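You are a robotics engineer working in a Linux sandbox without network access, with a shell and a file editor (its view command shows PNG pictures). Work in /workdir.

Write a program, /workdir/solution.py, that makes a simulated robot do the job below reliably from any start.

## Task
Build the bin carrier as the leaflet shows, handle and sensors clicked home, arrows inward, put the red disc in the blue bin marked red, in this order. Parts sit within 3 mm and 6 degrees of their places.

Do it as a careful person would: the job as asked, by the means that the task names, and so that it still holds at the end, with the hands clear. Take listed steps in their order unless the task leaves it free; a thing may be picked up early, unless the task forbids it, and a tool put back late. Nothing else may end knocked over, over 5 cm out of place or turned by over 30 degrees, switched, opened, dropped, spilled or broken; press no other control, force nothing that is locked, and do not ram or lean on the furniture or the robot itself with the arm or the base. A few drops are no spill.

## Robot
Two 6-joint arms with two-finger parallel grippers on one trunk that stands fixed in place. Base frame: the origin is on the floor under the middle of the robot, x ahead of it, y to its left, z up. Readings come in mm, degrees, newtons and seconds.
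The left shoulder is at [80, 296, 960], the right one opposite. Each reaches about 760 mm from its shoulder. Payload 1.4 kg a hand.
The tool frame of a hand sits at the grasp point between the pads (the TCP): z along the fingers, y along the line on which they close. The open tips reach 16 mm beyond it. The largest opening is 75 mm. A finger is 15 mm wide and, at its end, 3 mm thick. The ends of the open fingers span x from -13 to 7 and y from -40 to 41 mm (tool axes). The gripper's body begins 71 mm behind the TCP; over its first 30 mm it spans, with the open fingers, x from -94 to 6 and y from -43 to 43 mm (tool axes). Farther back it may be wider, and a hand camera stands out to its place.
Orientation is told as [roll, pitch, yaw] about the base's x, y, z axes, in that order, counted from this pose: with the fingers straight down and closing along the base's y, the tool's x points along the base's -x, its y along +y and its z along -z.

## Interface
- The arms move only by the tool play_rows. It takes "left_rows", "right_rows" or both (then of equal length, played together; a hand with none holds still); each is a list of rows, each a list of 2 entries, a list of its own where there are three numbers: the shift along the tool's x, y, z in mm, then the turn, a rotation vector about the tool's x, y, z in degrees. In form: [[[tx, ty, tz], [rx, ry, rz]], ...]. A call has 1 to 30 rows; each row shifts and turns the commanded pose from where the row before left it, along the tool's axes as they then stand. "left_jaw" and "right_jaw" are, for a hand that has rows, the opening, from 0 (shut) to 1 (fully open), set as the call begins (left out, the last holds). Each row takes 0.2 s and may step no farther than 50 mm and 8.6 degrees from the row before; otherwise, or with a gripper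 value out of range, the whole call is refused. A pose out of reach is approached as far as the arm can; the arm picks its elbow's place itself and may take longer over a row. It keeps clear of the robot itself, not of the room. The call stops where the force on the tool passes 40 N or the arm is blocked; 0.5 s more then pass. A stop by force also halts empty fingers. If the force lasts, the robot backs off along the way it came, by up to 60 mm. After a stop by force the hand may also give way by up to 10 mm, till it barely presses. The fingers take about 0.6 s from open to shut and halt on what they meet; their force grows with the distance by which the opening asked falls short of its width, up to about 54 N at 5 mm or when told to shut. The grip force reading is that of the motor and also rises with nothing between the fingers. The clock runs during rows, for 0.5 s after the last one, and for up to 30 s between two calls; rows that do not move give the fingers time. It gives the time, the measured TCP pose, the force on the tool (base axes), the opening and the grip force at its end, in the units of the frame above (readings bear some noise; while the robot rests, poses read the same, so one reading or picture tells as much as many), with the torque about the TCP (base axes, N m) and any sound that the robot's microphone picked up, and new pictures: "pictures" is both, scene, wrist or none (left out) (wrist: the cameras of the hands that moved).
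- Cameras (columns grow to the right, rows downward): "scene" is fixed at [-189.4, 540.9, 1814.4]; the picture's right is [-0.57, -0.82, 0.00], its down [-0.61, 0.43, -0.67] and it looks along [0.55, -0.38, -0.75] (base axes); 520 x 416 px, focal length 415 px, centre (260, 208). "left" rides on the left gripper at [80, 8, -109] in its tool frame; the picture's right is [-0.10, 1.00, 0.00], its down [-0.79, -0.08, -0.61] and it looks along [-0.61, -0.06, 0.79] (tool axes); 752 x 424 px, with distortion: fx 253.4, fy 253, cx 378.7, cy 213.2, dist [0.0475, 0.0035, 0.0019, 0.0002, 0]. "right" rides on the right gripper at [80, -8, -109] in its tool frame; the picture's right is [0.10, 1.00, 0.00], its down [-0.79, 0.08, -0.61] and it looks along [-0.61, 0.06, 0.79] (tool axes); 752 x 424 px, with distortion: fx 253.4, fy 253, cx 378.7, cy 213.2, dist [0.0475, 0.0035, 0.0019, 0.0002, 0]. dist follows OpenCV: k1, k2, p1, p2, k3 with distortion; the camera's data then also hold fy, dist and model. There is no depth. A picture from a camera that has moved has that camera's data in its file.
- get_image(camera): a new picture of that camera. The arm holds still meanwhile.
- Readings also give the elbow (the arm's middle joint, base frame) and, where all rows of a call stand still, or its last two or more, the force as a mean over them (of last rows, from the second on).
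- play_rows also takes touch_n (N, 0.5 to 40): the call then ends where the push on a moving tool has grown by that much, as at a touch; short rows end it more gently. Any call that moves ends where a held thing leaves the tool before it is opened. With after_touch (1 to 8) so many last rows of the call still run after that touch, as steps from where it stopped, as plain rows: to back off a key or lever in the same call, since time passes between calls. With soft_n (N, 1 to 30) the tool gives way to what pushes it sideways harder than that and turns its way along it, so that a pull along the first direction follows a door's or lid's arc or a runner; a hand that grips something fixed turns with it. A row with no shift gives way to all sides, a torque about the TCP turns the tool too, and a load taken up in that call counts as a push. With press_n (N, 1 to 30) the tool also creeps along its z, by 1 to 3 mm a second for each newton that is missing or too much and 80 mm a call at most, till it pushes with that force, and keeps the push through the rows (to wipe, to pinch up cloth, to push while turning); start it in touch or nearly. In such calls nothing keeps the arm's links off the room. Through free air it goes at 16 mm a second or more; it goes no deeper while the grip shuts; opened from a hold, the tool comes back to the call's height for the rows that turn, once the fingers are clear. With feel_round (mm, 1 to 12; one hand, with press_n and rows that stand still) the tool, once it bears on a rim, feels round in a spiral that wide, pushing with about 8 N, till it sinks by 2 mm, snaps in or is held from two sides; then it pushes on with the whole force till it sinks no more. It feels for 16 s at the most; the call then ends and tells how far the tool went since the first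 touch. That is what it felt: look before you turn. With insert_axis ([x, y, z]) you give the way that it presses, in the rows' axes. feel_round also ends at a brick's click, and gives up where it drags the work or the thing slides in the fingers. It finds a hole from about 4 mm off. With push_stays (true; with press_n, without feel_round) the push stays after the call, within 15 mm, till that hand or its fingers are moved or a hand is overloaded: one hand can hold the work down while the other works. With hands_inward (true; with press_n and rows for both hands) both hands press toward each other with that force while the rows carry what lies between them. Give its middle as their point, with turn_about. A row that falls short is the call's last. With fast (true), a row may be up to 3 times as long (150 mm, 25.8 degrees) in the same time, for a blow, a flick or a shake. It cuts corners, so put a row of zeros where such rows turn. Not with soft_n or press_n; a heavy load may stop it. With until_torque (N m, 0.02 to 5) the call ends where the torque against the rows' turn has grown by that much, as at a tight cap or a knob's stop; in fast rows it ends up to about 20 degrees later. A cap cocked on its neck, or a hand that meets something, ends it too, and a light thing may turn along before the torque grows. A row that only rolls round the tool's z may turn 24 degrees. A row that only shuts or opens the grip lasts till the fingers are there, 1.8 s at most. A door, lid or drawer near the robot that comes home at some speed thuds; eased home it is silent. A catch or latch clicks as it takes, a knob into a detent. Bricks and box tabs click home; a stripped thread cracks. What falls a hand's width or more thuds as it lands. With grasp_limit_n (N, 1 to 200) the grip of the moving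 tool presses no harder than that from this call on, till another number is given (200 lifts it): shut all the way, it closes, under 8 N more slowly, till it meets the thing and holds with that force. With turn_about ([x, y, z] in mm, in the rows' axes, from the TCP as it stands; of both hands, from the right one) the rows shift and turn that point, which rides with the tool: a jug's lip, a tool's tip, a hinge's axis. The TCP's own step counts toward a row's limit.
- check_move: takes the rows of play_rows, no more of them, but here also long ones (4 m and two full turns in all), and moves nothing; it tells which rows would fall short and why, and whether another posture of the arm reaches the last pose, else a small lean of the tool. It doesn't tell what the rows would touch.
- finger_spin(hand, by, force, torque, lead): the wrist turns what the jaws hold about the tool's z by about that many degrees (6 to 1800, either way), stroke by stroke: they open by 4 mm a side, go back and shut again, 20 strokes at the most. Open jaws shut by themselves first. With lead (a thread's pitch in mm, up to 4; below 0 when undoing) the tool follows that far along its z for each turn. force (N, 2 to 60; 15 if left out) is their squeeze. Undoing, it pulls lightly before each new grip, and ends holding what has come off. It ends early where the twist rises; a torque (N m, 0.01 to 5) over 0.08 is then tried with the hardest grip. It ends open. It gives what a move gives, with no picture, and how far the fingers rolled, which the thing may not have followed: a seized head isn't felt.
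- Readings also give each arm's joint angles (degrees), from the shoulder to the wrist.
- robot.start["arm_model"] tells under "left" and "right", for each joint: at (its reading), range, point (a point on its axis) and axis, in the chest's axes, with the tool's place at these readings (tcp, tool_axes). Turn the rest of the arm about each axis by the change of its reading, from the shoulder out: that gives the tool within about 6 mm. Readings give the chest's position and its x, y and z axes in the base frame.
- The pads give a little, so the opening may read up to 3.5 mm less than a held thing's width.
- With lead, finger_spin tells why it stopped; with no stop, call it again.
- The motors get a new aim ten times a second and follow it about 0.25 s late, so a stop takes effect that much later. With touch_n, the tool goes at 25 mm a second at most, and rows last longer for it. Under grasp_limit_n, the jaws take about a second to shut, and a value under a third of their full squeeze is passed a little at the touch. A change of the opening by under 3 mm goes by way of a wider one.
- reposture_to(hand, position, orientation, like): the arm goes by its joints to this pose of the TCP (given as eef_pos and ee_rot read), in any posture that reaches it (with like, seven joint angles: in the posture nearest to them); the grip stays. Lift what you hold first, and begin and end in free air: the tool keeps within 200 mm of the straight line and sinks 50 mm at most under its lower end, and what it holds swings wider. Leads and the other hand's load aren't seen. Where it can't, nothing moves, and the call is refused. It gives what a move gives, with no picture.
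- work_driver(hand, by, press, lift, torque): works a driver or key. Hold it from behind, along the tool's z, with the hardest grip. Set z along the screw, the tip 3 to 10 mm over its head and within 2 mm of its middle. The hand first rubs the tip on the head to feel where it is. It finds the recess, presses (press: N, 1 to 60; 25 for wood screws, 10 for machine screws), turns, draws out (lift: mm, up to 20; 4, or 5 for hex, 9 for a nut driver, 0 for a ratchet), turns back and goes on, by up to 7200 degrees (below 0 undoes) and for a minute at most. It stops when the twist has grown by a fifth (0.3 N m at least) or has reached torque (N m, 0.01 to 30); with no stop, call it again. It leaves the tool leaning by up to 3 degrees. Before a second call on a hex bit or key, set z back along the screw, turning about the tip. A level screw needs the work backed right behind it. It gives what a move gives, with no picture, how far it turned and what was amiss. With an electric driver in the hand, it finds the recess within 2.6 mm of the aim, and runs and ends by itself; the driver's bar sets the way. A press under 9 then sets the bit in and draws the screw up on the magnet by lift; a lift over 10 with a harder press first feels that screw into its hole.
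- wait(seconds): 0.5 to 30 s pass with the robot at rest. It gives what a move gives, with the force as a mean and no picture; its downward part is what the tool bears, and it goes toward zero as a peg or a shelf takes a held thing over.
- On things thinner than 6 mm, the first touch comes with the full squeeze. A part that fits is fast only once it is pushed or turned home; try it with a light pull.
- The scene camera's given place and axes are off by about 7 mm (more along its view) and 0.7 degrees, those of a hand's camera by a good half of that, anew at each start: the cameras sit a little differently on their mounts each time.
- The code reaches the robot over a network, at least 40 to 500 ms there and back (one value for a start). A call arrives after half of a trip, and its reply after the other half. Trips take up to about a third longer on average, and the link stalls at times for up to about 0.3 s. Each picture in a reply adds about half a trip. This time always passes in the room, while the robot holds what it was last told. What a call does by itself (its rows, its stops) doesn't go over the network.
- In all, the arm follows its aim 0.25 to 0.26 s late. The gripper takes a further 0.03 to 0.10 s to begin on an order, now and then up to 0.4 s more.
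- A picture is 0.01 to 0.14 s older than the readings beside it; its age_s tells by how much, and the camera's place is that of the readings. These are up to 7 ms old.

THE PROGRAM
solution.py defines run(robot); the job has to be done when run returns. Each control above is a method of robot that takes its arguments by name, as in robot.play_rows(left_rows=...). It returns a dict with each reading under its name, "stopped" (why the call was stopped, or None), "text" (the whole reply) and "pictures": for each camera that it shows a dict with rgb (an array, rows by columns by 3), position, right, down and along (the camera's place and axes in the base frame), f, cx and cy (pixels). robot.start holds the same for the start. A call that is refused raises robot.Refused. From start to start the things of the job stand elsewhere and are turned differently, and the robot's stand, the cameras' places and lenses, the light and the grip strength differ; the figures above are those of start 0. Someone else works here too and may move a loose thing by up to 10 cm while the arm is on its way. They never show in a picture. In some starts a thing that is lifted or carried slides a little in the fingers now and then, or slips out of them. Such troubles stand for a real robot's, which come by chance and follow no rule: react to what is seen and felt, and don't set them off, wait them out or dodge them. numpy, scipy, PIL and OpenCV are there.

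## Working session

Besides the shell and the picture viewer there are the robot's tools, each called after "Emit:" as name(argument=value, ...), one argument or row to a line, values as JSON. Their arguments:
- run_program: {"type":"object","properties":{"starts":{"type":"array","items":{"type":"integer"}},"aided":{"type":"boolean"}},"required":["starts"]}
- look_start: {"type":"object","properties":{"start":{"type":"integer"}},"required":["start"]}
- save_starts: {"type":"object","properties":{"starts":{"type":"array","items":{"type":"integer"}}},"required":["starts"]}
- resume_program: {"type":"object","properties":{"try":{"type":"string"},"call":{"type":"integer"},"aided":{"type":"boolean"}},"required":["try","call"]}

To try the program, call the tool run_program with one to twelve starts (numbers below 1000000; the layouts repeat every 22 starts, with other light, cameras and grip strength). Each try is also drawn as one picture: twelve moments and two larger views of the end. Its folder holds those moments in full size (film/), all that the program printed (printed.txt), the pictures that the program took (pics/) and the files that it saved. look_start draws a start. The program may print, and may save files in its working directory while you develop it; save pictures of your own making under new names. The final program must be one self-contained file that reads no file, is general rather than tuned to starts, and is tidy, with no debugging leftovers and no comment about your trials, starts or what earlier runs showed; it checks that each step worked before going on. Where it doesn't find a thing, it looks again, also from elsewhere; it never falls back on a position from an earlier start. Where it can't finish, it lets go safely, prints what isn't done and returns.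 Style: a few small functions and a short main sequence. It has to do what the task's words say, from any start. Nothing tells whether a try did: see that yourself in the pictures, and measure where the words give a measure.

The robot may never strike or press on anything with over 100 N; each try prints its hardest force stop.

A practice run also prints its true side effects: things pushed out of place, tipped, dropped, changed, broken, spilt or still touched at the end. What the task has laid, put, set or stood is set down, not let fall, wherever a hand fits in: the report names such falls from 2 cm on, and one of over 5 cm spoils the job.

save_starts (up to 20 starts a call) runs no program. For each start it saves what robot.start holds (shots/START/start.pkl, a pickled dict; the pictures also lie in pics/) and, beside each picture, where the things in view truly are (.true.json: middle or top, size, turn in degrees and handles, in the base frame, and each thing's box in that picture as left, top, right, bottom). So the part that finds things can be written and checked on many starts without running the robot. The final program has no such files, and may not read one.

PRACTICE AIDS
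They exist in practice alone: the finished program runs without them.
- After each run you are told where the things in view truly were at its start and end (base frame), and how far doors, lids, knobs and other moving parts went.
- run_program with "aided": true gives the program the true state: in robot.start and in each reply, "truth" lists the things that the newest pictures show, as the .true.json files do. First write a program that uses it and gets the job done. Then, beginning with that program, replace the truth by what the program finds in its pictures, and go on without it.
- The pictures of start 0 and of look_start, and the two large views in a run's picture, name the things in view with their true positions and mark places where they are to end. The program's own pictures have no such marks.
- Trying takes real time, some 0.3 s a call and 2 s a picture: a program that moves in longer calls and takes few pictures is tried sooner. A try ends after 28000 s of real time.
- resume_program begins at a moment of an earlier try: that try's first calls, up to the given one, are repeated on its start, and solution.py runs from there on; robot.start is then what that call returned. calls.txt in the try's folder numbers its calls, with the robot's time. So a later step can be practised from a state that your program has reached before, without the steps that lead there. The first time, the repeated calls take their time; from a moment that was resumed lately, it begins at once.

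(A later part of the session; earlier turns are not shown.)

```bash
cd /workdir && cat src/40_* src/45_* src/50_* src/60_*
```

```text
# ---------------------------------------------------------------- vision

class View:
    """A hand camera's picture without distortion; `pose` is that of the hand which took it."""

    def __init__(self, picture, pose, mount, hand):
        self.pose, self.mount, self.hand, self.doubt = pose, mount, hand, FIXED
        self.lens = np.array([[picture["f"], 0, picture["cx"]], [0, picture["fy"], picture["cy"]], [0, 0, 1]])
        rgb = picture["rgb"].astype(np.float32)
        size = rgb.shape[1::-1]
        u, v = cv2.initUndistortRectifyMap(self.lens, np.array(picture["dist"], float), None, self.lens,
                                           size, cv2.CV_32FC1)
        self.rgb = cv2.remap(rgb, u, v, cv2.INTER_CUBIC, borderMode=cv2.BORDER_REPLICATE)
        self.valid = ((u > 2) & (v > 2) & (u < size[0] - 3) & (v < size[1] - 3)).astype(np.float32)
        self.smooth = cv2.GaussianBlur(self.rgb, (0, 0), 0.7)

    def eye(self):
        return self.pose @ self.mount

    def project(self, points):
        local = apply(inv(self.eye()), points)
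        return (local / np.maximum(local[..., 2:], 1e-2))[..., :2] @ self.lens[:2, :2] + self.lens[:2, 2]

    def hits(self, points, things):
        """For each solid of (pose, solids) things: how far along the sight lines it begins, and its colour."""
        eye, entries, colours = self.eye()[:3, 3], [], []
        for pose, solids in things:
            start, rays = apply(inv(pose), eye), (points - eye) @ pose[:3, :3]
            for solid in (solid for solid in solids if len(solid.planes)):
                slope = solid.planes[:, :3] @ rays.T + 1e-9
                cross = -(solid.planes[:, :3] @ start + solid.planes[:, 3])[:, None] / slope
                enter, leave = np.where(slope < 0, cross, 0).max(0), np.where(slope > 0, cross, np.inf).min(0)
                entries.append(np.where(enter < leave, enter, np.inf))
                colours.append(solid.contrast)
        return np.array(entries), np.array(colours)


def lookup(image, pixels):
    pixels = np.clip(pixels, -9, 9999).astype(np.float32)
    return cv2.remap(image, pixels[..., 0], pixels[..., 1], cv2.INTER_LINEAR)


def visible_edges(view, body, others):
    """The edge samples that should show: point on the body, outward normal in the picture, contrast."""
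    spot, along, one, two, contrast, crease = np.split(body.samples, [3, 6, 9, 12, 15], axis=1)
    eye = apply(inv(body.pose), view.eye()[:3, 3])
    sight = spot - eye
    front_one, front_two = (sight * one).sum(1) < 0, (sight * two).sum(1) < 0
    rim = front_one != front_two
    outward = unit(np.cross(sight, along))
    outward *= np.sign((outward * (one + two)).sum(1, keepdims=True) + 1e-9)
    beside = spot + outward * norm(sight, axis=1, keepdims=True) * 0.01
    points = apply(body.pose, spot)
    keep = rim | (front_one & front_two & (crease[:, 0] > 0))
    keep &= lookup(view.valid, view.project(points)[None])[0] > 0.99
    keep = np.flatnonzero(keep)
    things = [(other.pose, other.solids) for other in others] + [(view.pose, view.hand)]
    entries, colours = view.hits(apply(body.pose, np.r_[spot[keep], beside[keep]]), things)
    direct, past = np.split(entries, 2, axis=1)
    alike = unit(colours) @ unit(contrast[keep]).T > 0.99
    hidden = (direct < 0.998) | (rim[keep] & ((past < 0.93) | (alike & (past < np.inf))))
    keep = keep[~hidden.any(0)]
    pixels = view.project(points[keep])
    normal = unit(view.project(apply(body.pose, spot[keep] + along[keep] * 0.1)) - pixels)[:, ::-1] * (1, -1)
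    normal *= np.sign((normal * (view.project(apply(body.pose, beside[keep])) - pixels)).sum(1, keepdims=True))
    return spot[keep], normal, contrast[keep] * rim[keep, None]


def seek_edges(view, pixels, normal, contrast, reach):
    """For each sample: the offset along its normal of the likeliest edge, and how clear that is (0 to 1)."""
    steps = np.arange(-reach - 2, reach + 3)
    track = pixels[:, None] + normal[:, None] * steps[:, None]
    side = normal[:, None, ::-1] * (1, -1)
    strip = sum(lookup(view.smooth, track + side * k) for k in (-1, 0, 1)) / 3
    fall = strip[:, :-2] - strip[:, 2:]
    signed = np.einsum("nsc,nc->ns", fall, contrast)
    strength = np.where(contrast.any(1)[:, None], signed, np.abs(fall).mean(2))
    before, here, after = strength[:, :-2], strength[:, 1:-1], strength[:, 2:]
    clear = np.where((here >= before) & (here > after), np.maximum(here - 2, 0), 0)
    clear /= 8 + 0.08 * strip[:, 2:-2].mean(2)
    best = (np.sqrt(clear) * np.exp(-(steps[2:-2] / (reach + 1)) ** 2)).argmax(1)
    at = np.arange(len(best)), best
    bend = np.minimum(before[at] - 2 * here[at] + after[at], -1e-6)
    return steps[2:-2][best] + np.clip((before[at] - after[at]) / (2 * bend), -.5, .5), np.tanh(clear[at])


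def edge_equations(view, body, edges, reach):
    """Weighted linear equations that pull the body's edges onto those of the picture."""
    spot, normal, contrast = edges
    points = apply(body.pose, spot)
    pixels = view.project(points)
    offset, clear = seek_edges(view, pixels, normal, contrast, reach)
    slope = np.stack([((view.project(points + 0.01 * axis) - pixels) * normal).sum(1) * 100
                      for axis in np.eye(3)], axis=1)
    by_body, by_view = (np.c_[slope, np.radians(np.cross(points - thing.pose[:3, 3], slope))]
                        for thing in (body, view))
    return by_body, -by_view, offset, clear


def weakest_share(directions, found):
    """The share of the edges that were found, taken in the direction in which it is least."""
    directions = unit(directions)
    share = inv(directions.T @ directions + 0.5 * np.eye(2)) @ (directions.T * found) @ directions
    return np.linalg.eigvals(share).real.min()


def fit(views, bodies, others=(), reach=12):
    """Moves views and bodies, within their doubts, till the edges agree; notes each body's support."""
    things = list(views) + list(bodies)
    first = [thing.pose for thing in things]
    stiffness = np.concatenate([thing.doubt for thing in things]) ** -2.0
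    pairs = list(itertools.product(range(len(views)), range(len(views), len(things))))
    for count, reach in enumerate([r for r in (24, 24, 18, 12, 12, 8, 6, 4, 3, 2, 2) if r <= reach]):
        if count % 2 == 0:
            edges = [visible_edges(things[i], things[j], list(bodies) + list(others)) for i, j in pairs]
        rows = [np.zeros((0, len(stiffness) + 3))]
        for (i, j), found in zip(pairs, edges):
            if len(found[0]):
                block = np.zeros((len(found[0]), len(stiffness) + 3))
                block[:, 6 * j:6 * j + 6], block[:, 6 * i:6 * i + 6], block[:, -3], block[:, -2] = \
                    edge_equations(things[i], things[j], found, reach)
                block[:, -1] = j
                rows.append(block)
        rows = np.vstack(rows)
        slopes, offset, clear, owner = rows[:, :-3], rows[:, -3], rows[:, -2], rows[:, -1]
        back = np.concatenate([np.concatenate(gap(thing.pose, pose)) for thing, pose in zip(things, first)])
        left = offset
        for spread in (0.7 * reach, 0.35 * reach, 0.25 * reach):
            weighted = slopes.T * clear / (1 + (left / spread) ** 2) / (0.5 * reach) ** 2
            step = np.linalg.solve(weighted @ slopes + np.diag(stiffness), weighted @ offset + stiffness * back)
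            left = offset - slopes @ step
        for thing, change in zip(things, step.reshape(-1, 2, 3)):
            thing.pose = nudged(thing.pose, *change)
    for j, body in enumerate(bodies, len(views)):
        found = ((np.abs(left) < 1.2) & (clear > 0.25))[owner == j]
        body.seen, body.support = found.sum(), weakest_share(slopes[owner == j, 6 * j:6 * j + 2], found)


def colour_map(view, colour):
    """How much each pixel has of a colour; the hand and the picture's rim count as plain."""
    light = view.smooth.mean(2) + 20
    amount = np.maximum(view.smooth @ np.float32(COLOURS[colour]) / light - 0.25, 0)
    if colour in ("white", "black"):
        amount = np.log(light) * sum(COLOURS[colour])
    free = view.valid.copy()
    for solid in view.hand:
        outline = cv2.convexHull(view.project(apply(view.pose, solid.corners)).astype(np.int32))
        cv2.fillConvexPoly(free, outline, 0)
    free = cv2.erode(free, np.ones((7, 7)))
    return ((amount - np.median(amount[free > 0])) * free).astype(np.float32)


def candidates(view, sign, around, span, turns, count):
    """The poses near `around` at which the picture, seen from above, best shows a part's flat sign."""
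    colour, height, patches = sign
    amount, cell = colour_map(view, colour), 1.5
    corners = np.vstack([outline for outline, _ in patches])
    low = corners.min(0) - 8
    template = np.zeros(((corners.max(0) + 8 - low) / cell).astype(int)[::-1] + 1, np.float32)
    for outline, value in patches:
        cv2.fillConvexPoly(template, cv2.convexHull(np.int32(np.round((outline - low) / cell))), value)
    template = cv2.GaussianBlur(template - template.mean(), (0, 0), 1)
    size = np.array(template.shape[::-1]) + int(2 * span / cell)
    peaks = []
    for turn in turns:
        pose = around @ frame(yaw=turn)
        plane = inv(view.eye()) @ pose @ frame(*(low - span), height)
        above = cv2.warpPerspective(amount, view.lens @ (plane[:3, [0, 1, 3]] * (cell, cell, 1)), size,
                                    flags=cv2.WARP_INVERSE_MAP | cv2.INTER_LINEAR)
        match = np.maximum(cv2.matchTemplate(above, template, cv2.TM_CCORR), 0)
        match = np.sqrt(match) * np.maximum(cv2.matchTemplate(above, template, cv2.TM_CCOEFF_NORMED), 0)
        for row, column in np.argwhere((match == cv2.dilate(match, np.ones((9, 9)))) & (match > 0.3 * match.max())):
            peaks.append((match[row, column], pose, column * cell - span, row * cell - span))
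    poses = []
    for _, pose, x, y in sorted(peaks, key=lambda peak: -peak[0])[:40 * count]:
        pose = pose @ frame(x, y)
        if all(norm(pose[:3, 3] - other[:3, 3]) > 12 for other in poses):
            poses.append(pose)
    return poses[:count]


# ---------------------------------------------------------------- kinematics

UPPER, FORE, BEND, WRIST, PALM, CRANK = 264.0, 252.2, 13.76, 74.0, 166.0, 44.3
LIMITS = np.array([[-147, 172], [-87, 117], [BEND + 8, 174], [-87.5, 87.5], [3, 177], [-117, 117]])
SPRINGS = np.radians([80, 80, 80, 10, 10, 10]) * 1000


def forward(sign, joints):
    """The tool's pose for six joint angles; sign is 1 for the right arm and -1 for the left."""
    swing, shoulder, elbow, wrist, wave, roll = joints
    return (frame(60, -300 * sign, 960, yaw=sign * swing) @ frame(20, pitch=shoulder)
            @ frame(z=UPPER, pitch=elbow - BEND) @ frame(z=FORE, pitch=wrist + BEND)
            @ frame(z=WRIST, roll=sign * (wave - 90)) @ frame(z=PALM, yaw=sign * roll) @ frame(CRANK))


def joints_for(sign, pose):
    """The joint angles of a pose; out of reach, the elbow's angle falls below its limit."""
    across, fingers = pose[:3, 0], pose[:3, 2]
    x, y, z = pose[:3, 3] - PALM * fingers - CRANK * across - (60, -300 * sign, 960)
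    swing = np.arctan2(y, x)
    out, aside = np.array([np.cos(swing), np.sin(swing), 0]), np.array([-np.sin(swing), np.cos(swing), 0])
    pitch = np.arctan2(fingers @ out, fingers[2]) % (2 * np.pi)
    far, high = np.hypot(x, y) - 20 - WRIST * np.sin(pitch), z - WRIST * np.cos(pitch)
    cosine = (far ** 2 + high ** 2 - UPPER ** 2 - FORE ** 2) / (2 * UPPER * FORE)
    elbow = np.arccos(np.clip(cosine, -1, 1))
    shoulder = np.arctan2(far, high) - np.arctan2(FORE * np.sin(elbow), UPPER + FORE * np.cos(elbow))
    elbow += np.radians(BEND) - max(cosine - 1, 0)
    level = out * np.cos(pitch) - (0, 0, np.sin(pitch))
    roll = np.arctan2(np.cross(level, across) @ fingers, level @ across)
    wave = np.pi / 2 - sign * np.arcsin(np.clip(fingers @ aside, -1, 1))
    return np.degrees([sign * swing, shoulder, elbow, pitch - shoulder - elbow, wave, sign * roll])


def joint_effects(sign, joints):
    """How the tool shifts and turns for one degree of each joint (a 6 x 6 matrix)."""
    here = forward(sign, joints)
    return np.array([np.concatenate(gap(here, forward(sign, joints + step))) for step in 0.01 * np.eye(6)]).T * 100


# ---------------------------------------------------------------- arms

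STILL = [[0, 0, 0], [0, 0, 0]]


class Arm:
    """One arm. `read` and `aim` are poses as the motors know them; `pose` is where the hand truly is."""

    def __init__(self, robot, side):
        self.robot, self.side, self.sign = robot, side, 1 if side == "right" else -1
        self.errors, self.local = np.zeros(9), np.zeros((2, 3))
        self.held, self.grip, self.heard = None, None, ""
        self.note(robot.start)
        self.aim = self.read
        self.mount = self.find_mount(robot.start["pictures"][side])

    def note(self, reply):
        self.read = frame(*reply[self.side + "_eef_pos"], *reply[self.side + "_ee_rot"]) @ tool(0, 0, 0)
        self.width = reply[self.side + "_gripper_width"]
        self.heard += "".join(text for text in reply["text"].splitlines() if text.startswith("heard"))
        if self.held:
            self.held.pose = self.pose @ inv(self.grip)

    def hold(self, part, grip):
        self.held, self.grip, part.pose = part, grip, self.pose @ inv(grip)

    def find_mount(self, picture):
        """Where the camera truly sits on the hand, from how it sees the fingers."""
        told = np.eye(4)
        told[:3] = np.transpose([picture[key] for key in ("right", "down", "along", "position")])
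        told[:3, :3] = Rotation.from_matrix(told[:3, :3]).as_matrix()
        view = View(picture, np.eye(4), inv(self.read) @ told, [])
        hand = hand_body(self.width).at(np.eye(4), (6, 6, 6, .3, .3, .3))
        hand.solids = hand.solids[1:]
        fit([view], [hand], reach=24)
        return inv(hand.pose) @ view.mount

    def corrected(self, read, errors):
        """The true pose for a reading, given six offsets of the joints and a shift."""
        return nudged(forward(self.sign, joints_for(self.sign, read) + errors[:6]), errors[6:])

    @property
    def pose(self):
        return nudged(self.corrected(self.read, self.errors), *self.local)

    def joints(self, pose):
        """The motors' angles that truly bring the hand to a pose."""
        return joints_for(self.sign, nudged(pose, -self.errors[6:] - self.local[0], -self.local[1])) - self.errors[:6]

    def margin(self, pose):
        """By how many degrees the joints stay within their limits at a pose."""
        return ((self.joints(pose)[:, None] - LIMITS) * (1, -1)).min()

    def reaching(self, pose, grip=np.eye(4)):
        """The hand's pose for a grip on a thing, with the thing tipped toward the shoulder as far as the reach needs."""
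        axis = unit(np.cross(pose[:3, 3] - (60, -300 * self.sign, 0), (0, 0, 1)))
        hands = (nudged(pose, turn=axis * tilt) @ grip for tilt in range(50))
        return next((hand for hand in hands if self.margin(hand) > 0), pose @ grip)

    def bodies(self, pose):
        """The hand, and what it holds, at a pose."""
        return [hand_body(round(self.width)).at(pose)] + ([self.held.at(pose @ inv(self.grip))] if self.held else [])

    def aim_for(self, pose, push=(0, 0, 0)):
        """The aim that keeps the springy arm at a pose while it bears its load and pushes with a force."""
        joints, wrench = np.clip(self.joints(pose), *LIMITS.T), np.r_[push, 0.0, 0, 0]
        if self.held:
            lever = apply(pose @ inv(self.grip), self.held.middle) - pose[:3, 3]
            wrench += self.held.weight * np.r_[0, 0, 1, np.radians(np.cross(lever, (0, 0, 1)))]
        joints += np.degrees(wrench @ joint_effects(self.sign, joints)) / SPRINGS
        return forward(self.sign, np.clip(joints, *LIMITS.T))

    def rows_through(self, aims, step):
        rows = []
        for aim in aims:
            for pose in line(self.aim, aim, step):
                rows.append([(self.aim[:3, :3].T @ change).tolist() for change in gap(self.aim, pose)])
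                self.aim = pose
        return rows

    def play(self, aims, step=30, **options):
        rows = self.rows_through(aims, step)
        for first in range(0, len(rows), 30):
            reply = self.robot.play_rows(**{self.side + "_rows": rows[first:first + 30]}, **options)
            self.note(reply)
            if reply["stopped"]:
                self.aim = self.read
                raise Trouble(reply["stopped"])

    def move(self, pose, step=30, push=(0, 0, 0)):
        self.play([self.aim_for(pose, push)], step)

    def settle(self, pose, within=1.3, tries=5):
        """Moves to a pose, and makes up for the joints' friction."""
        aim, points = pose, apply(inv(self.grip), self.held.base) if self.held else [(0, 0, 10)]
        for count in range(tries):
            aim = nudged(aim, *np.multiply(gap(self.pose, pose), 0.7 if count else 0))
            self.move(aim, 15)
            misses = (apply(self.pose, points) - apply(pose, points)) * (1, 1, 0.5)
            if norm(misses, axis=1).max() < within * (1 + count / 6):
                break
        return aim

    def jaw(self, width, **options):
        self.play([self.aim] * 2, **{self.side + "_jaw": width / 75}, **options)

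    def view(self):
        picture = self.robot.get_image(camera=self.side)["pictures"][self.side]
        return View(picture, self.corrected(self.read, self.errors), self.mount, hand_body(self.width).solids[1:])
```

```bash
cd /workdir && cat src/70_* src/80_*
```

```text
# ---------------------------------------------------------------- the bench

RESTING, LOOSE, HELD = (2, 2, .3, .05, .05, 1.5), (8, 8, 2, .5, .5, 6), (1.5, 1.5, 1.5, 3, 3, 3)


def is_sure(body):
    return body.support > 0.55 and body.seen > 25


class Bench:
    """The two arms, and all things found so far."""

    def __init__(self, robot):
        self.robot, self.parts, self.plate = robot, [], None
        self.arms = self.right, self.left = Arm(robot, "right"), Arm(robot, "left")

    def other(self, arm):
        return self.left if arm is self.right else self.right

    def all(self, kind):
        return [part for part in self.parts if part.name == kind.name]

    def resting(self, but=None):
        return [part for part in self.parts if part not in (but, self.right.held, self.left.held)]

    def obstacles(self, arm):
        return self.resting() + self.other(arm).bodies(self.other(arm).pose)

    def look(self, arm):
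        """Takes a picture, and brings the hand's pose, the things in view and the grip up to date."""
        view, parts = arm.view(), self.resting()
        told, view.doubt = view.pose, (3, 3, 3, 1, 1, 1)
        held = [arm.held] if arm.held else []
        for reach in (18, 6):
            trials = [part.at(part.pose, RESTING) for part in parts]
            fit([view], trials, [body for body in self.obstacles(arm) + held if body not in parts], reach)
            for part, trial in zip(parts, trials):
                part.seen, part.support = trial.seen, trial.support
                if is_sure(part) and reach == 6:
                    part.pose = trial.pose
            parts = list(filter(is_sure, parts))
        if parts:
            arm.local = np.array(gap(told, view.pose))
        view.pose, view.doubt = arm.pose, FIXED
        for part in held:
            part.pose, part.doubt = view.pose @ inv(arm.grip), HELD
            fit([view], [part], self.obstacles(arm))
            arm.hold(part, inv(part.pose) @ view.pose if is_sure(part) else arm.grip)
        return view

    def spot(self, view, kind, around, span):
        """The things of a kind that a picture shows near a pose and that aren't known yet, the clearest first."""
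        found, known = [], list(self.parts)
        turns = range(-90, 90, 6) if kind.radius < 70 else range(-30, 31, 3)
        for pose in candidates(view, kind.sign, around, span, turns, 8):
            for turn in [0] if 180 in kind.twins else [0, 180]:
                trial = kind.at(pose @ frame(yaw=turn), LOOSE)
                for reach in (18, 8):
                    fit([view], [trial], self.parts, reach)
                found.append(trial)
        for part in sorted(filter(is_sure, found), key=lambda part: -part.seen * part.support):
            if clearance([part], known) > -3 and all(norm(part.centre() - other.centre()) > 10 for other in known):
                known.append(part)
        return known[len(self.parts):]

    def survey(self, kinds, x, y):
        """Finds a thing for each of the listed kinds, looking at a place from several sides if need be."""
        arm, missing = self.right if y < 0 else self.left, list(kinds)
        self.park(self.other(arm))
        height = 980 + 1.2 * kinds[0].middle[2]
        for dx, dy, yaw in [(0, 0, 0), (10, -80, 0), (10, 80, 0), (-50, 0, 0), (-20, -130, 25), (-20, 130, -25),
                            (60, 0, 0), (-100, 0, 0)]:
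            self.travel(arm, arm.reaching(tool(x + dx, y + dy, height, 12, yaw)))
            view = self.look(arm)
            for kind in dict.fromkeys(missing):
                for part in self.spot(view, kind, frame(x, y, kind.level), 240)[:missing.count(kind)]:
                    part.pose = frame(*part.pose[:2, 3], kind.level, yaw=yaw_of(part.pose))
                    self.parts.append(part)
                    missing.remove(kind)
            if not missing:
                return
        raise Trouble("not found: " + ", ".join(kind.name for kind in missing))

    def room(self, arm, poses):
        """The least distance that the hand and its load keep from everything else along some poses."""
        return min((min(clearance(bodies, self.obstacles(arm)), *(body.bottom() - DECK for body in bodies))
                    for bodies in map(arm.bodies, poses)), default=30)

    def route(self, arm, goal, height, slant):
        """Poses up to a height, across, and down to a goal, and how much room they lack."""
        legs = []
        for pose in (arm.pose, goal):
            top = nudged(pose, np.multiply((-slant, 0, 1), max(height - pose[2, 3], 0)))
            legs.append([arm.reaching(pose) for pose in line(pose, top, 25)])
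        start, end = (np.clip(arm.joints(leg[-1]), *LIMITS.T) for leg in legs)
        across = [nudged(arm.corrected(forward(arm.sign, joints), arm.errors), *arm.local)
                  for joints in np.linspace(start, end, int(np.abs(end - start).max() / 4) + 2)]
        lack = max(14 - self.room(arm, across[1:-1]), 0) + max(7 - self.room(arm, legs[0] + legs[1]), 0)
        return legs[0] + across[1:-1] + legs[1][::-1] + [goal], lack

    def travel(self, arm, goal):
        """Takes the hand to a pose by the lowest way that is clear."""
        best = None, np.inf
        for height, slant in itertools.product(np.arange(min(arm.pose[2, 3], goal[2, 3]), 1130, 15), (0, 0.6)):
            way, lack = self.route(arm, goal, height, slant)
            if lack < best[1] - 1:
                best = way, lack
            if best[1] <= 1:
                break
        arm.play([arm.aim_for(pose) for pose in best[0]], 40)

    def park(self, arm):
        goal = tool(270, -330 * arm.sign, 1000, 10)
        if norm(gap(arm.pose, goal)[0]) > 30:
            self.travel(arm, goal)

    def calibrate(self):
        """Finds the plate, and from it how far each arm truly is from its readings."""
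        sights = []
        for arm in self.arms:
            for x, y, z, lean, yaw in [(420, 150, 975, 10, 0), (400, 40, 960, 12, 0), (400, 110, 950, 8, -35)]:
                arm.move(tool(x, -arm.sign * y, z, lean, -arm.sign * yaw))
                view = arm.view()
                trials = [PLATE.at(pose, (10, 10, 10, 4, 4, 4))
                          for pose in candidates(view, PLATE.sign, frame(495, -10, DECK), 100, range(-16, 17, 2), 3)]
                for trial, reach in itertools.product(trials, (24, 12)):
                    fit([view], [trial], reach=reach)
                plate = max(filter(is_sure, trials), key=lambda trial: trial.seen, default=None)
                if plate:
                    sights.append((arm, arm.read, inv(plate.pose) @ view.pose))
            arm.move(tool(270, -200 * arm.sign, 1000, 10))
            self.park(arm)

        def misfit(values):
            plate, errors = frame(*values[:2], DECK, yaw=values[2]), dict(zip(self.arms, values[3:].reshape(2, 9)))
            gaps = [np.concatenate(gap(arm.corrected(read, errors[arm]), plate @ hand)) / (1, 1, 1, .2, .2, .2)
                    for arm, read, hand in sights]
            return np.concatenate(gaps + [error / (.5, .5, .5, 3, 3, 3, 8, 8, 8) for error in errors.values()])

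        values = least_squares(misfit, np.r_[500, np.zeros(20)]).x
        self.right.errors, self.left.errors = values[3:].reshape(2, 9)
        self.plate = PLATE.at(frame(*values[:2], DECK, yaw=values[2]))
        self.parts.append(self.plate)


# ---------------------------------------------------------------- moving the plate

def slide_plate(bench, grips, goal):
    """Slides the plate to a pose with the two hands that bear on it at `grips`."""
    plate, force = bench.plate, 6.0
    for _ in range(40):
        spots = np.array([[grips[arm][:2, 3], arm.pose[:2, 3]] for arm in grips])
        (a, b), middle = spots[1] - spots[0], spots.mean(0)
        yaw = np.degrees(np.arctan2(b[1], b[0]) - np.arctan2(a[1], a[0]))
        before, plate.pose = plate.pose, frame(*middle[1], DECK, yaw=yaw) @ frame(*-middle[0])
        ways = {arm: gap(plate.pose @ grip, goal @ grip)[0] for arm, grip in grips.items()}
        longest = max(map(norm, ways.values()))
        if longest < 6:
            break
        force = np.clip(force + 0.12 * (10 - norm(gap(before, plate.pose)[0])), 3, 18)
        ahead = line(plate.pose, goal, 20)[0]
        rows = {arm.side + "_rows": arm.rows_through([arm.aim_for(ahead @ grip, force * ways[arm] / longest)], 12)
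                for arm, grip in grips.items()}
        count = max(map(len, rows.values()))
        reply = bench.robot.play_rows(**{key: some + [STILL] * (count - len(some)) for key, some in rows.items()})
        for arm in grips:
            arm.note(reply)
    for arm in grips:
        arm.move(arm.pose)


def draw_plate(bench):
    """Draws the plate near by two of its pins, so that both arms reach all over it."""
    plate = bench.plate
    grips = {arm: tool(GUIDE_X - 39, -186 * arm.sign, 20, 18) for arm in bench.arms}
    for arm, grip in grips.items():
        arm.jaw(24)
        bench.travel(arm, raised(plate.pose @ grip, 25))
        bench.look(arm)
        arm.settle(plate.pose @ grip)
        arm.jaw(0)
    slide_plate(bench, grips, frame(388, np.clip(plate.pose[1, 3], -20, -8), DECK))
    for arm in grips:
        arm.jaw(24)
        arm.move(raised(arm.pose, 50))
        bench.look(arm)


def return_plate(bench, home):
    plate = bench.plate
    grips = {arm: tool(-112, -186 * arm.sign, 9, 25) for arm in bench.arms}
    for arm, grip in grips.items():
        arm.jaw(0)
        bench.travel(arm, nudged(plate.pose @ grip, (-8, 0, 40)))
        bench.look(arm)
        arm.settle(nudged(plate.pose @ grip, (-6, 0, 0)))
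    slide_plate(bench, grips, frame(home[0, 3], plate.pose[1, 3], DECK))
    for arm in grips:
        arm.move(nudged(arm.pose, (-30, 0, 20)))
    for arm in grips:
        arm.move(nudged(arm.pose, (-10, 0, 50)))
        bench.look(arm)


# ---------------------------------------------------------------- handling parts

OPENING = 16
Move = collections.namedtuple("Move", "ease arm part grip source place")


def ease(bench, arm, part, grip, pose):
    """How well a hand gets at a part at a pose (below 0: not at all), and that pose turned to suit the hand."""
    best = -np.inf, pose
    for twin in sorted((pose @ frame(yaw=turn) for turn in part.twins), key=lambda twin: -twin[0, 0]):
        hand = twin @ grip.pose
        score = min(arm.margin(hand), arm.margin(raised(hand, 30)), 12) / 4
        if score > best[0]:
            score = min(score, clearance([hand_body(grip.width + part.opening).at(hand)], bench.resting(but=part)))
            best = max(best, (score, twin), key=lambda option: option[0])
    return best


def best_move(bench, part, source, place):
    """The easiest way to take a part from one pose to another in one grip."""
    moves = []
    for arm, grip in itertools.product(bench.arms, part.grips):
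        (there, start), (here, end) = (ease(bench, arm, part, grip, pose) for pose in (source, bench.plate.pose @ place))
        moves.append(Move(min(there, here), arm, part, grip, start, inv(bench.plate.pose) @ end))
    return max(moves, key=lambda move: move.ease)


def plan(bench, kind, seat):
    """The next move toward a seat: straight there, or else to a free spot of the plate for a new grip."""
    parts = sorted(bench.all(kind), key=lambda part: norm(part.centre() - bench.plate.centre()))
    best = max((best_move(bench, part, part.pose, seat) for part in parts), key=lambda move: move.ease)
    part = parts[0]
    for yaw, y in itertools.product((0, 45, -45, 90, -90), (0, -124, 124)):
        spot = frame(GUIDE_X, y, yaw=yaw)
        if best.ease < 1 and clearance([part.at(bench.plate.pose @ spot)], bench.resting(but=part)) > 5:
            first = best_move(bench, part, part.pose, spot)
            second = best_move(bench, part, bench.plate.pose @ spot, seat)
            best = max(best, first._replace(ease=min(first.ease, second.ease) - 1), key=lambda move: move.ease)
    if best.ease < -3:
        raise Trouble("no way to get at the " + kind.name)
    return best


def pinch(bench, arm, part, grip):
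    """Closes the fingers on a part."""
    arm.jaw(grip.width + OPENING)
    bench.travel(arm, arm.reaching(raised(part.pose @ grip.pose, 2 * part.middle[2] - grip.pose[2, 3] + 32)))
    bench.look(arm)
    if part.sign and not is_sure(part):
        raise Trouble(f"the {part.name} is not where it was")
    arm.settle(arm.reaching(part.pose @ grip.pose))
    arm.jaw(0)
    if abs(arm.width - grip.width) > 3 or arm.width < 1.5:
        raise Trouble(f"the fingers missed the {part.name}")
    bench.look(arm)
    arm.hold(part, inv(part.pose) @ arm.pose)


def offsets(part, pose):
    """How far the corners of a part's underside are from where they would be at a pose."""
    return apply(part.pose, part.base) - apply(pose, part.base)


def lower(bench, arm, place, entry):
    """Lowers the held part from just over its pins or guides, feeling round for them if it doesn't sink."""
    part = arm.held
    arm.move(raised(bench.plate.pose @ place, entry + 7) @ arm.grip, 15)
    bench.look(arm)
    goal = bench.plate.pose @ place
    aim = raised(arm.settle(raised(goal, entry + 3) @ arm.grip, 0.8, 8), -8)
    arm.move(aim, 4, (0, 0, -1))
    for radius in (0, 4):
        turns = np.linspace(0.2, 1, 6 * radius)
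        arm.play([arm.aim_for(nudged(aim, radius * t * np.array([np.cos(24 * t), np.sin(24 * t), 0]) * part.feel),
                              (0, 0, -2)) for t in turns])
        if part.snaps and entry:
            for force in (15, 25):
                arm.move(goal @ arm.grip, 10, (0, 0, -force))
                if arm.heard:
                    return True
        elif offsets(part, goal)[:, 2].max() < entry - 3 or not entry:
            if entry > 15:
                arm.settle(raised(goal, entry - 12) @ arm.grip)
                bench.look(arm)
                arm.settle(raised(bench.plate.pose @ place, 3) @ arm.grip, 0.8, 6)
            arm.move(bench.plate.pose @ place @ arm.grip, 5, (0, 0, -3 - part.weight))
            if offsets(part, goal)[:, 2].max() < 3:
                return True
    return False


def put(bench, arm, place, entry):
    """Brings the held part home at a place of the plate, and lets go."""
    arm.heard = ""
    if not any(lower(bench, arm, place, entry) for _ in range(5)):
        raise Trouble(f"the {arm.held.name} does not go in")
    release(arm)


def release(arm):
    top = 2 * arm.held.middle[2] - arm.grip[2, 3] if arm.held else 10
    part, arm.held = arm.held, None
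    arm.play([arm.aim_for(arm.pose)])
    arm.jaw(min(arm.width + (part or Part).opening, 75))
    if part and part.name == "disc":
        arm.jaw(20)
    arm.move(arm.reaching(raised(arm.pose, top + 32)), 15)


def mount(bench, part):
    """From now on the part counts as a piece of the plate."""
    place = inv(bench.plate.pose) @ part.pose
    bench.plate.shape(bench.plate.solids + [Solid(apply(place, solid.corners), *solid.style) for solid in part.solids])
    bench.parts.remove(part)


def install(bench, kind, seat):
    for _ in range(8):
        _, arm, part, grip, part.pose, place = plan(bench, kind, seat)
        final = norm(place[:3, 3] - seat[:3, 3]) < 1
        try:
            bench.park(bench.other(arm))
            pinch(bench, arm, part, grip)
            arm.move(raised(arm.pose, 25), 15)
            bench.travel(arm, raised(bench.plate.pose @ place, part.entry + 15) @ arm.grip)
            if kind is DISC and final:
                return lay_disc(bench, arm, place)
            put(bench, arm, place, part.entry * final)
            part.pose = bench.plate.pose @ place
            bench.look(arm)
            if not is_sure(part):
                raise Trouble(f"the {part.name} is not where it was put")
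            if final and norm(offsets(part, bench.plate.pose @ place).mean(0)) < part.slack:
                return mount(bench, part)
        except Trouble as trouble:
            print("Again, because", trouble)
            if arm.held and arm.width > 1.5:
                raise
            release(arm)
            bench.parts.remove(part)
            bench.survey([kind], *part.pose[:2, 3])
    raise Trouble(f"the {kind.name} could not be put in its place")


def lay_disc(bench, arm, place):
    for height in (22, 0):
        bench.look(arm)
        arm.settle(raised(bench.plate.pose @ place, height) @ arm.grip)
    bench.look(arm)
    release(arm)
    bench.look(arm)


# ---------------------------------------------------------------- the shield

def find_shield(bench):
    """The shield stands in holders behind the bins."""
    bins = [part for part in bench.parts if "bin" in part.name]
    x, y, _ = np.median([part.centre() for part in bins], axis=0)
    for dx, dy in [(0, 0), (20, -60), (20, 60), (-40, 0)]:
        bench.travel(bench.left, tool(x + dx, y + dy, 1030, 20))
        view = bench.look(bench.left)
        trials = [SHIELD.at(part.pose @ frame(117, aside), (4, 6, .3, .1, .1, 1))
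                  for part in bins for aside in (-137, 0, 137)]
        for trial, reach in itertools.product(trials, (8, 4)):
            fit([view], [trial], bench.parts, reach)
        shield = max(trials, key=lambda trial: trial.seen * (trial.support + 0.3))
        if shield.support > 0.4:
            return bench.parts.append(shield)
    raise Trouble("not found: shield")


def squared(grip):
    """A grip on the shield as the pads force it: flat between them."""
    lean = np.degrees(np.arctan2(-grip[1, 2], -grip[2, 2]))
    return tool(0, grip[1, 3], grip[2, 3], lean, -90)


def install_shield(bench, kind, seat):
    arm, watcher = bench.left, bench.right
    shield, = bench.all(kind)
    bench.park(watcher)
    pinch(bench, arm, shield, shield.grips[0])
    stand = shield.pose
    arm.hold(shield, squared(arm.grip))
    drawn = 0
    while drawn < 35 and arm.margin(nudged(stand, (-drawn, 0, 14), (0, -1.5, 0)) @ arm.grip) < 0:
        drawn += 1
    for part in bench.parts:
        if "bin" in part.name:
            part.pose = nudged(part.pose, (-drawn, 0, 0))
    stand = nudged(stand, (-drawn, 0, 0))
    arm.settle(arm.reaching(stand, arm.grip), 3, 6)
    bench.look(arm)
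    for height in (0, 8, 16, 24, 32, 45, 100):
        arm.settle(arm.reaching(raised(stand, height), arm.grip), 3, 2)
        bench.look(arm)
    bench.travel(arm, arm.reaching(frame(430, 330, 965), arm.grip))
    bench.travel(arm, arm.reaching(raised(bench.plate.pose @ seat, kind.entry + 15), arm.grip))
    bench.travel(watcher, bench.plate.pose @ tool(-40, -150, 100, 28, 35))
    bench.look(arm)
    view = bench.look(watcher)
    trial = shield.at(shield.pose, (2, 8, 8, 4, .5, .3))
    fit([view], [trial], bench.resting() + arm.bodies(arm.pose)[:1], 18)
    log('watch', trial.seen, trial.support, gap(shield.pose, trial.pose))
    if trial.support > 0.4:
        arm.hold(shield, squared(inv(trial.pose) @ arm.pose))
    put(bench, arm, seat, kind.entry)
    shield.pose = bench.plate.pose @ seat
    bench.look(watcher)
    mount(bench, shield)


# ---------------------------------------------------------------- the job

def run(robot):
    bench = Bench(robot)
    for arm in bench.arms:
        arm.move(tool(arm.pose[0, 3] - 25, arm.pose[1, 3], 1000, 8))
        arm.jaw(0)
    bench.calibrate()
    home = bench.plate.pose
    bench.survey([GUIDE] * 4 + [SENSOR] * 3 + [DISC, HANDLE], 410, -470)
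    bench.survey([BINS[colour] for colour in ("red", "green", "white")], 420, 430)
    find_shield(bench)
    draw_plate(bench)
    for kind, seat in JOB:
        (install_shield if kind is SHIELD else install)(bench, kind, seat)
    for arm in bench.arms:
        bench.park(arm)
    return_plate(bench, home)
    for arm in bench.arms:
        bench.park(arm)
```

```bash
cd /workdir && cat dev/log.py dev/L.sh dev/v.py dev/ed.py dev/state.sh; cat dev/fake.py
```

```text
import pickle, time, sys, traceback
np.set_printoptions(precision=1, suppress=True, linewidth=250)
_LOG=open('log.txt','w'); _N=[0]; _B=[None]; _GOAL=[None]
def _f(a):
    if isinstance(a,np.ndarray) and a.shape==(4,4):
        R=a[:3,:3] if a[2,2]>-.2 else a[:3,:3]@np.diag([-1,1,-1])
        return '<'+' '.join('%.1f'%v for v in np.r_[a[:3,3],Rotation.from_matrix(R).as_euler('xyz',degrees=True)])+'>'
    if isinstance(a,np.ndarray) and a.ndim==0: return _f(float(a))
    if isinstance(a,(list,tuple,np.ndarray)): return '['+' '.join(map(_f,a))+']'
    if isinstance(a,(float,np.floating)): return '%.1f'%a
    if isinstance(a,Body): return a.name
    if isinstance(a,Arm): return a.side
    return str(a)
def log(*a): print(_N[0],*map(_f,a),file=_LOG,flush=True)
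def _draw(view,bodies):
    im=(255*(np.clip(view.rgb,0,255)/255)**0.75).astype(np.uint8)
    for b in bodies:
        spot,n,c=visible_edges(view,b,list(bodies))
        if not len(spot): continue
        px=view.project(apply(b.pose,spot)); off,cl=seek_edges(view,px,n,c,2)
        for p,o,k in zip(px,off,cl):
            cv2.circle(im,tuple(np.round(p*16).astype(int)),4,(0,255,0) if abs(o)<1.2 and k>.25 else (255,0,255),-1,cv2.LINE_AA,4)
    return im[::-1,::-1,::-1]
def _stack():
    f=sys._getframe(2); n=[]
    while f and f.f_code.co_name!='run':
        if f.f_code.co_name[0] not in '_<' and f.f_code.co_name not in ('play',): n.append(f.f_code.co_name)
        f=f.f_back
    return '.'.join(n[2::-1])
def _off(arm):
    if arm.held and _GOAL[0] is not None: return ['off',np.concatenate(gap(_B[0].plate.pose@_GOAL[0],arm.held.pose))]
    return []
class Spy:
    def __init__(s,robot): s.r=robot; s.start=robot.start; s.Refused=robot.Refused; s.truth=None; s.last=robot.start
    def __getattr__(s,name):
        def call(**k):
            _N[0]+=1
            r=getattr(s.r,name)(**k)
            if name=='get_image': s.pic=r['pictures'][k['camera']]; s.truth=r.get('truth')
            odd=[t for t in r['text'].split('\n') if not t.startswith(('time_s','left','right','chest','stops so')) and t.strip()] if name!='get_image' else []
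            if odd or r.get('stopped'): log('!!',r.get('stopped'),str(odd)[:400])
            s.last=r
            return r
        return call
_note=Arm.note
def _spynote(self,reply):
    _note(self,reply)
    if _B[0]: log('   ',_stack(),self.side[0],self.pose,'w',self.width,'F',reply[self.side+'_ft_force'],*_off(self))
Arm.note=_spynote
_init=Bench.__init__
def _spyinit(self,robot): _init(self,Spy(robot)); _B[0]=self
Bench.__init__=_spyinit
def _pack(p): return dict(name=p.name,pose=p.pose,own={k:v for k,v in vars(p).items() if k in ('doubt','level','free','home')},extra=[(s.corners,s.style) for s in p.solids[len(PLATE.solids):]] if p.name=='plate' else [])
def _unpack(d):
    K={k.name:k for k in [PLATE,GUIDE,SENSOR,HANDLE,DISC,SHIELD,*BINS.values()]}
    p=K[d['name']].at(d['pose']); vars(p).update(d['own'])
    if d['extra']: p.shape(p.solids+[Solid(c,*s) for c,s in d['extra']])
    return p
def state_of(b): return dict(arms=[{k:v for k,v in vars(a).items() if k!='robot'}|dict(held=b.parts.index(a.held) if a.held else None) for a in b.arms],parts=[_pack(p) for p in b.parts],n=_N[0],goal=_GOAL[0],own={k:v for k,v in vars(b).items() if k not in ('robot','parts','plate','arms','left','right')})
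def bench_of(st,robot):
    b=Bench.__new__(Bench); b.robot=robot; b.parts=[_unpack(d) for d in st['parts']]; vars(b).update(st['own'])
    b.plate=next((p for p in b.parts if p.name=='plate'),None); arms=[]
    for d in st['arms']:
        a=Arm.__new__(Arm); a.__dict__.update(d); a.robot=robot
        a.held=None if d['held'] is None else b.parts[d['held']]; arms.append(a)
    b.arms=b.right,b.left=tuple(arms)
    return b
_look=Bench.look
def _spylook(self,arm,*a,**k):
    before=state_of(self)
    try: v=_look(self,arm,*a,**k)
    finally: pickle.dump(dict(pic=self.robot.pic,before=before,after=state_of(self),truth=self.robot.truth,side=arm.side),open('v%03d.pkl'%_N[0],'wb'))
    log('  look',arm.side[0],'local',arm.local.ravel(),' '.join('%s:%.2f/%d'%(p.name[:2] if 'bin' not in p.name else p.name[0].upper(),p.support,p.seen) for p in self.parts if p.seen>8),*_off(arm),*(['grip',arm.grip] if arm.held else []))
    cv2.imwrite('v%03d.jpg'%_N[0],_draw(v,self.parts),[1,88])
    return v
Bench.look=_spylook
def _wrap(name,after):
    f=globals()[name]
    def _w(*a,**k):
        r=f(*a,**k); after(r,*a); return r
    globals()[name]=_w
def _planned(r,*a): _GOAL[0]=r.place; log('## PLAN t=%.0f cpu=%.0f'%(_B[0].robot.last.get('time_s',0),time.process_time()),*r)
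_wrap('plan',_planned)
_wrap('mount',lambda r,b,p,*a:log('## MOUNT',p.name,inv(b.plate.pose)@p.pose,'plate',b.plate.pose))
_wrap('find_shield',lambda r,b,*a:[log('## FOUND',p.name,p.pose,'%.2f'%p.support) for p in b.parts])
_is=install_shield
def install_shield(b,k,s): _GOAL[0]=s; log('## SHIELD'); return _is(b,k,s)
_print=print
def print(*a,**k):
    _print(*a,**k)
    if 'file' not in k: log('## PRINT',*a)
def resumed(robot):
    import base64
    st=pickle.loads(base64.b64decode(STATE)); _N[0]=st['n']; _GOAL[0]=st['goal']; _B[0]=bench_of(st,Spy(robot)); return _B[0]
#!/bin/bash
# L.sh run.start from to
r=${1%.*}; s=${1#*.}
awk -v a=$2 -v b=$3 '$1>=a && $1<=b' /workdir/runs/$(printf %03d $r)_start$s/log.txt | sed 's/  */ /g; s/install_shield\.//; s/install\.//; s/-0\.0/0/g; s/\.0 / /g' | cut -c1-${4:-190}
import sys,cv2,numpy as np,glob
# v.py run:n[:x,y,w,h,scale] ...
ims=[]
for a in sys.argv[1:]:
    p=a.split(':'); r,s=p[0].split('.'); f=f'/workdir/runs/{int(r):03d}_start{s}/'
    if p[1].endswith('r'):
        import pickle; im=pickle.load(open(f+'v%03d.pkl'%int(p[1][:-1]),'rb'))['pic']['rgb'][::-1,::-1,::-1]; im=(255*(im/255)**.7).astype(np.uint8)
    else: im=cv2.imread(f+'v%03d.jpg'%int(p[1]))
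    if len(p)>2:
        x,y,w,h,sc=map(float,p[2].split(',')); im=cv2.resize(im[int(y):int(y+h),int(x):int(x+w)],None,fx=sc,fy=sc,interpolation=cv2.INTER_CUBIC)
    ims.append(im)
H=max(i.shape[0] for i in ims);W=max(i.shape[1] for i in ims); cols=max(1,min(len(ims),1560//W))
ims=[cv2.copyMakeBorder(i,0,H-i.shape[0],0,W-i.shape[1],0) for i in ims]
while len(ims)%cols: ims.append(ims[0]*0)
cv2.imwrite('/workdir/pics/a.png',np.vstack([np.hstack(ims[i:i+cols]) for i in range(0,len(ims),cols)]))
def sub(f,a,b,n=1):
    import glob
    f=glob.glob('/workdir/src/%s*'%f)[0] if '/' not in f else f
    s=open(f).read(); assert s.count(a)==n,(f,a,s.count(a)); open(f,'w').write(s.replace(a,b))
#!/bin/bash
# state.sh run call -> dev/state.py
python3 -c "
import pickle,base64
d=pickle.load(open('/workdir/runs/$1/v%03d.pkl'%$2,'rb'))
open('/workdir/dev/state.py','w').write('STATE=%r\n'%base64.b64encode(pickle.dumps(d['after'])).decode())"
# offline dry run: ideal arms, perfect vision
import glob,os,sys,json
os.makedirs('/tmp/fake',exist_ok=True); os.chdir('/tmp/fake')
for f in sorted(glob.glob('/workdir/src/*.py')): exec(compile(open(f).read(),f,'exec'))
S=int(sys.argv[1]); T={}
for f in glob.glob(f'/workdir/shots/{S}/pics/*.true.json'):
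    for t in json.load(open(f))['things']:
        if 'centre' in t: T[(t['name'],tuple(t['centre']))]=t
def tp(n,z,dy=90): return sorted([frame(*t['centre'][:2],z,yaw=t['yaw']+dy) for k,t in T.items() if k[0]==n],key=lambda p:p[1,3])
TRUE={'guide':tp('bin guide',856),'sensor':tp('bin sensor',856),'handle':tp('pull handle',856),'disc':tp('red disc',888),'shield':tp('splash shield',856)}
TRUE.update({c+' bin':[p] for c,p in zip(('green','white','red'),tp('carrier bin',856))})
def sag(a,p): return forward(a.sign,2*joints_for(a.sign,p)-joints_for(a.sign,a.aim_for(p)))
class Robot:
    class Refused(Exception): pass
    def __init__(s):
        s.p={'left':tool(299,244,884),'right':tool(259,-592,884)}; s.w={'left':75,'right':75}; s.t=0; s.start=s.reply(); s.want=5.5; s.pic=None
    def reply(s,text=''):
        r=dict(stopped=None,text=text,pictures={'left':None,'right':None},time_s=s.t)
        for k,p in s.p.items():
            if _B[0]:
                a=getattr(_B[0],k)
                if a.held:
                    p=sag(a,p)
                    low=a.held.at(p@inv(a.grip)).bottom()
                    if low<845: p=a.read; r['text']='heard: snap'
            r[k+'_eef_pos']=p[:3,3]; r[k+'_ee_rot']=Rotation.from_matrix(p[:3,:3]@np.diag([-1,1,-1])).as_euler('xyz',degrees=True); r[k+'_gripper_width']=s.w[k]; r[k+'_ft_force']=[0,0,0]
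        return r
    def play_rows(s,**k):
        for side in s.p:
            if side+'_jaw' in k: s.w[side]=k[side+'_jaw']*75 or s.want
            worst=30
            for t,r in k.get(side+'_rows',[]):
                assert norm(t)<=50 and norm(r)<=8.6
                s.p[side]=s.p[side]@nudged(np.eye(4),t,r); s.t+=.2
                b=_B[0]; a=getattr(b,side)
                if 'travel' in _stack():
                    p=sag(a,s.p[side])
                    worst=min(worst,clearance(a.bodies(p),b.obstacles(a)))
            if worst<6: log('## CLOSE',worst)
        s.t+=.6
        return s.reply()
    def get_image(s,camera): return s.reply()
Arm.find_mount=lambda s,p:np.eye(4)
def _lk(s,arm,*a,**k):
    for p in s.parts: p.seen,p.support=99,1
Bench.look=_lk
def _cal(s): s.plate=PLATE.at(tp('carrier plate',DECK)[0]); s.parts.append(s.plate)
Bench.calibrate=_cal
Bench.spot=lambda s,v,kind,*a:[kind.at(p) for p in TRUE[kind.name]]
def fit(v,bs,*a,**k):
    for b in bs: b.seen,b.support=99,1
def find_shield(b): b.parts.append(SHIELD.at(TRUE['shield'][0]))
_sl=slide_plate
def slide_plate(b,g,goal):
    b.plate.pose=goal@frame(float(sys.argv[2]) if len(sys.argv)>2 else 10)
    for a in g: a.move(b.plate.pose@g[a])
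exec(open('/workdir/dev/log.py').read())
Bench.look=_lk
_p=pinch
def pinch(b,a,p,g,*r): R.want=g.width; return _p(b,a,p,g,*r)
R=Robot(); run(R); _print('time',R.t,'calls',_N[0],'cpu',time.process_time())
```

```bash
cd /workdir && ls runs/012_start0 | head -20; ls runs/012_start0/film; ls start0 start0/pics; cat runs/012_start0/printed.txt; grep '##' runs/012_start0/log.txt | cut -c1-220
```

```text
calls.txt
film
film.png
log.txt
pics
printed.txt
solution.py
v022.jpg
v022.pkl
v025.jpg
v025.pkl
v027.jpg
v027.pkl
v030.jpg
v030.pkl
v037.jpg
v037.pkl
v059.jpg
v059.pkl
v062.jpg
00_0s.png
01_37s.png
02_66s.png
03_100s.png
04_128s.png
05_181s.png
06_227s.png
07_330s.png
08_415s.png
09_579s.png
10_685s.png
11_777s.png
start0:
pics

start0/pics:
000_left.json
000_left.png
000_right.json
000_right.png
000_scene.json
000_scene.png
27 ## FOUND plate <524.5 -4.9 861.9 -0.0 -0.0 0.1> 0.91
27 ## FOUND guide <425.7 -449.3 856.0 0.0 0.0 1.9> 0.00
27 ## FOUND guide <424.5 -397.0 856.0 0.0 0.0 1.8> 0.00
27 ## FOUND guide <421.0 -292.5 856.0 0.0 0.0 1.9> 0.00
27 ## FOUND guide <422.7 -345.0 856.0 0.0 0.0 1.9> 0.00
27 ## FOUND sensor <477.3 -505.8 856.0 0.0 0.0 1.2> 0.00
27 ## FOUND sensor <429.9 -507.2 856.0 0.0 0.0 1.8> 0.00
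27 ## FOUND sensor <383.0 -508.6 856.0 0.0 0.0 2.0> 0.00
27 ## FOUND disc <431.9 -572.1 888.0 0.0 0.0 -34.9> 0.00
27 ## FOUND handle <432.2 -627.2 856.0 0.0 0.0 91.9> 0.00
27 ## FOUND red bin <443.3 568.3 855.9 0.0 0.0 0.5> 0.89
27 ## FOUND green bin <445.6 294.5 856.0 -0.0 0.0 0.4> 0.91
27 ## FOUND white bin <444.2 431.5 856.2 -0.0 -0.0 0.4> 0.96
27 ## FOUND shield <563.1 429.5 854.8 0.0 -0.1 1.6> 0.75
62 ## PLAN t=0 cpu=15 2.0 right guide [<-7.0 0.0 21.0 0.0 -15.0 0.0> 22] <419.6 -293.6 855.8 0.0 0.0 2.5> <10.6 0.0 -0.0 0.0 0.0 0.0>
82 ## PLAN t=0 cpu=18 3.0 left guide [<-7.0 0.0 21.0 0.0 -15.0 0.0> 22] <404.3 -8.1 861.8 -0.1 0.0 -0.1> <10.6 186.0 0.0 0.0 0.0 0.0>
103 ## MOUNT guide <10.2 186.6 0.1 0.0 0.0 0.1> plate <395.1 -7.6 862.2 -0.1 0.0 -0.7>
103 ## PLAN t=0 cpu=20 3.0 right guide [<-7.0 0.0 21.0 0.0 -25.0 0.0> 22] <422.5 -345.2 855.7 -0.0 -0.0 2.4> <10.6 62.0 0.0 -0.0 0.0 -0.0>
124 ## MOUNT guide <10.3 61.9 -0.1 0.0 0.0 -0.1> plate <396.3 -6.9 861.8 -0.2 0.1 -0.1>
124 ## PLAN t=0 cpu=23 3.0 right guide [<-7.0 0.0 21.0 0.0 -15.0 0.0> 22] <425.1 -397.7 855.9 -0.0 -0.0 2.2> <10.6 -62.0 0.0 -0.0 0.0 0.0>
143 ## MOUNT guide <10.6 -62.0 -0.4 0.0 -0.0 0.4> plate <396.3 -9.0 862.0 -0.1 0.0 0.0>
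143 ## PLAN t=0 cpu=26 3.0 right guide [<-7.0 0.0 21.0 0.0 -15.0 0.0> 22] <426.9 -449.4 855.9 -0.0 -0.0 1.8> <10.6 -186.0 0.0 0.0 0.0 0.0>
164 ## MOUNT guide <10.2 -186.2 -0.3 0.0 -0.0 -0.2> plate <396.2 -10.1 862.1 -0.2 0.0 0.1>
164 ## SHIELD
224 ## MOUNT shield <89.2 -0.4 0.3 -0.0 0.0 179.9> plate <396.5 -7.0 861.7 -0.2 0.0 -0.3>
224 ## PLAN t=0 cpu=37 3.0 right sensor [<-5.0 0.0 21.0 0.0 -28.0 0.0> 30] <429.1 -506.8 855.9 -0.0 -0.0 1.8> <-66.4 124.0 0.0 -0.0 0.0 -0.0>
247 ## MOUNT sensor <-65.8 124.4 -0.2 -0.0 -0.0 -0.2> plate <396.5 -9.0 862.0 -0.1 0.0 -0.3>
247 ## PLAN t=0 cpu=40 3.0 right sensor [<-5.0 0.0 21.0 0.0 -10.0 0.0> 30] <382.5 -508.7 856.1 -0.0 0.0 2.0> <-66.4 0.0 -0.0 0.0 0.0 0.0>
279 ## MOUNT sensor <-66.2 0.1 -0.2 0.0 -0.0 -0.0> plate <396.8 -9.0 862.1 -0.2 0.0 0.2>
279 ## PLAN t=0 cpu=44 3.0 right sensor [<-5.0 0.0 21.0 0.0 -20.0 0.0> 30] <476.1 -505.1 855.8 -0.0 -0.0 2.3> <-66.4 -124.0 -0.0 -0.0 0.0 0.0>
298 ## MOUNT sensor <-66.0 -124.2 -0.4 0.0 -0.0 0.2> plate <396.7 -8.5 862.3 -0.2 0.0 -0.1>
298 ## PLAN t=0 cpu=46 3.0 right handle [<-0.0 -8.0 39.0 0.0 -20.0 90.0> 16] <433.3 -626.2 856.6 0.0 -0.0 -89.9> <-90.4 0.0 0.0 0.0 0.0 0.0>
319 ## MOUNT handle <-90.4 -0.4 -0.3 0.0 -0.0 0.1> plate <396.5 -7.9 862.4 -0.2 0.0 -0.0>
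319 ## PLAN t=0 cpu=49 3.0 left green bin [<-10.0 47.5 70.0 0.0 -30.0 0.0> 10] <444.8 292.0 856.5 0.0 0.0 -0.6> <10.6 -124.0 0.0 -0.0 0.0 -0.0>
348 ## MOUNT green bin <9.9 -123.3 0.6 -0.0 -0.0 0.3> plate <397.4 -8.2 862.0 -0.2 0.1 0.3>
348 ## PLAN t=0 cpu=52 3.0 left white bin [<-10.0 47.5 70.0 0.0 -20.0 0.0> 10] <444.2 431.2 856.3 -0.0 0.0 0.2> <10.6 0.0 0.0 0.0 0.0 -0.0>
380 ## PLAN t=0 cpu=55 3.0 right white bin [<-10.0 47.5 70.0 0.0 -30.0 0.0> 10] <406.6 -7.6 862.3 -0.2 0.1 -0.4> <10.6 -0.0 0.0 -0.0 0.0 0.0>
416 ## MOUNT white bin <9.7 -1.1 0.8 -0.0 -0.0 0.0> plate <399.8 -7.0 861.0 -0.1 0.1 -0.3>
416 ## PLAN t=0 cpu=57 3.0 left red bin [<-10.0 47.5 70.0 0.0 -20.0 0.0> 10] <443.0 568.3 855.9 -0.0 0.0 0.6> <10.6 124.0 0.0 -0.0 0.0 -0.0>
455 ## MOUNT red bin <11.1 123.8 0.0 -0.0 0.0 -0.1> plate <399.3 -7.0 861.0 -0.1 0.1 0.1>
455 ## PLAN t=0 cpu=60 -1.0 right disc [<0.0 0.0 15.3 0.0 15.0 0.0> 40] <432.9 -570.3 887.9 0.0 -0.0 75.0> <6.6 124.0 18.0 -0.0 -42.0 0.0>
```

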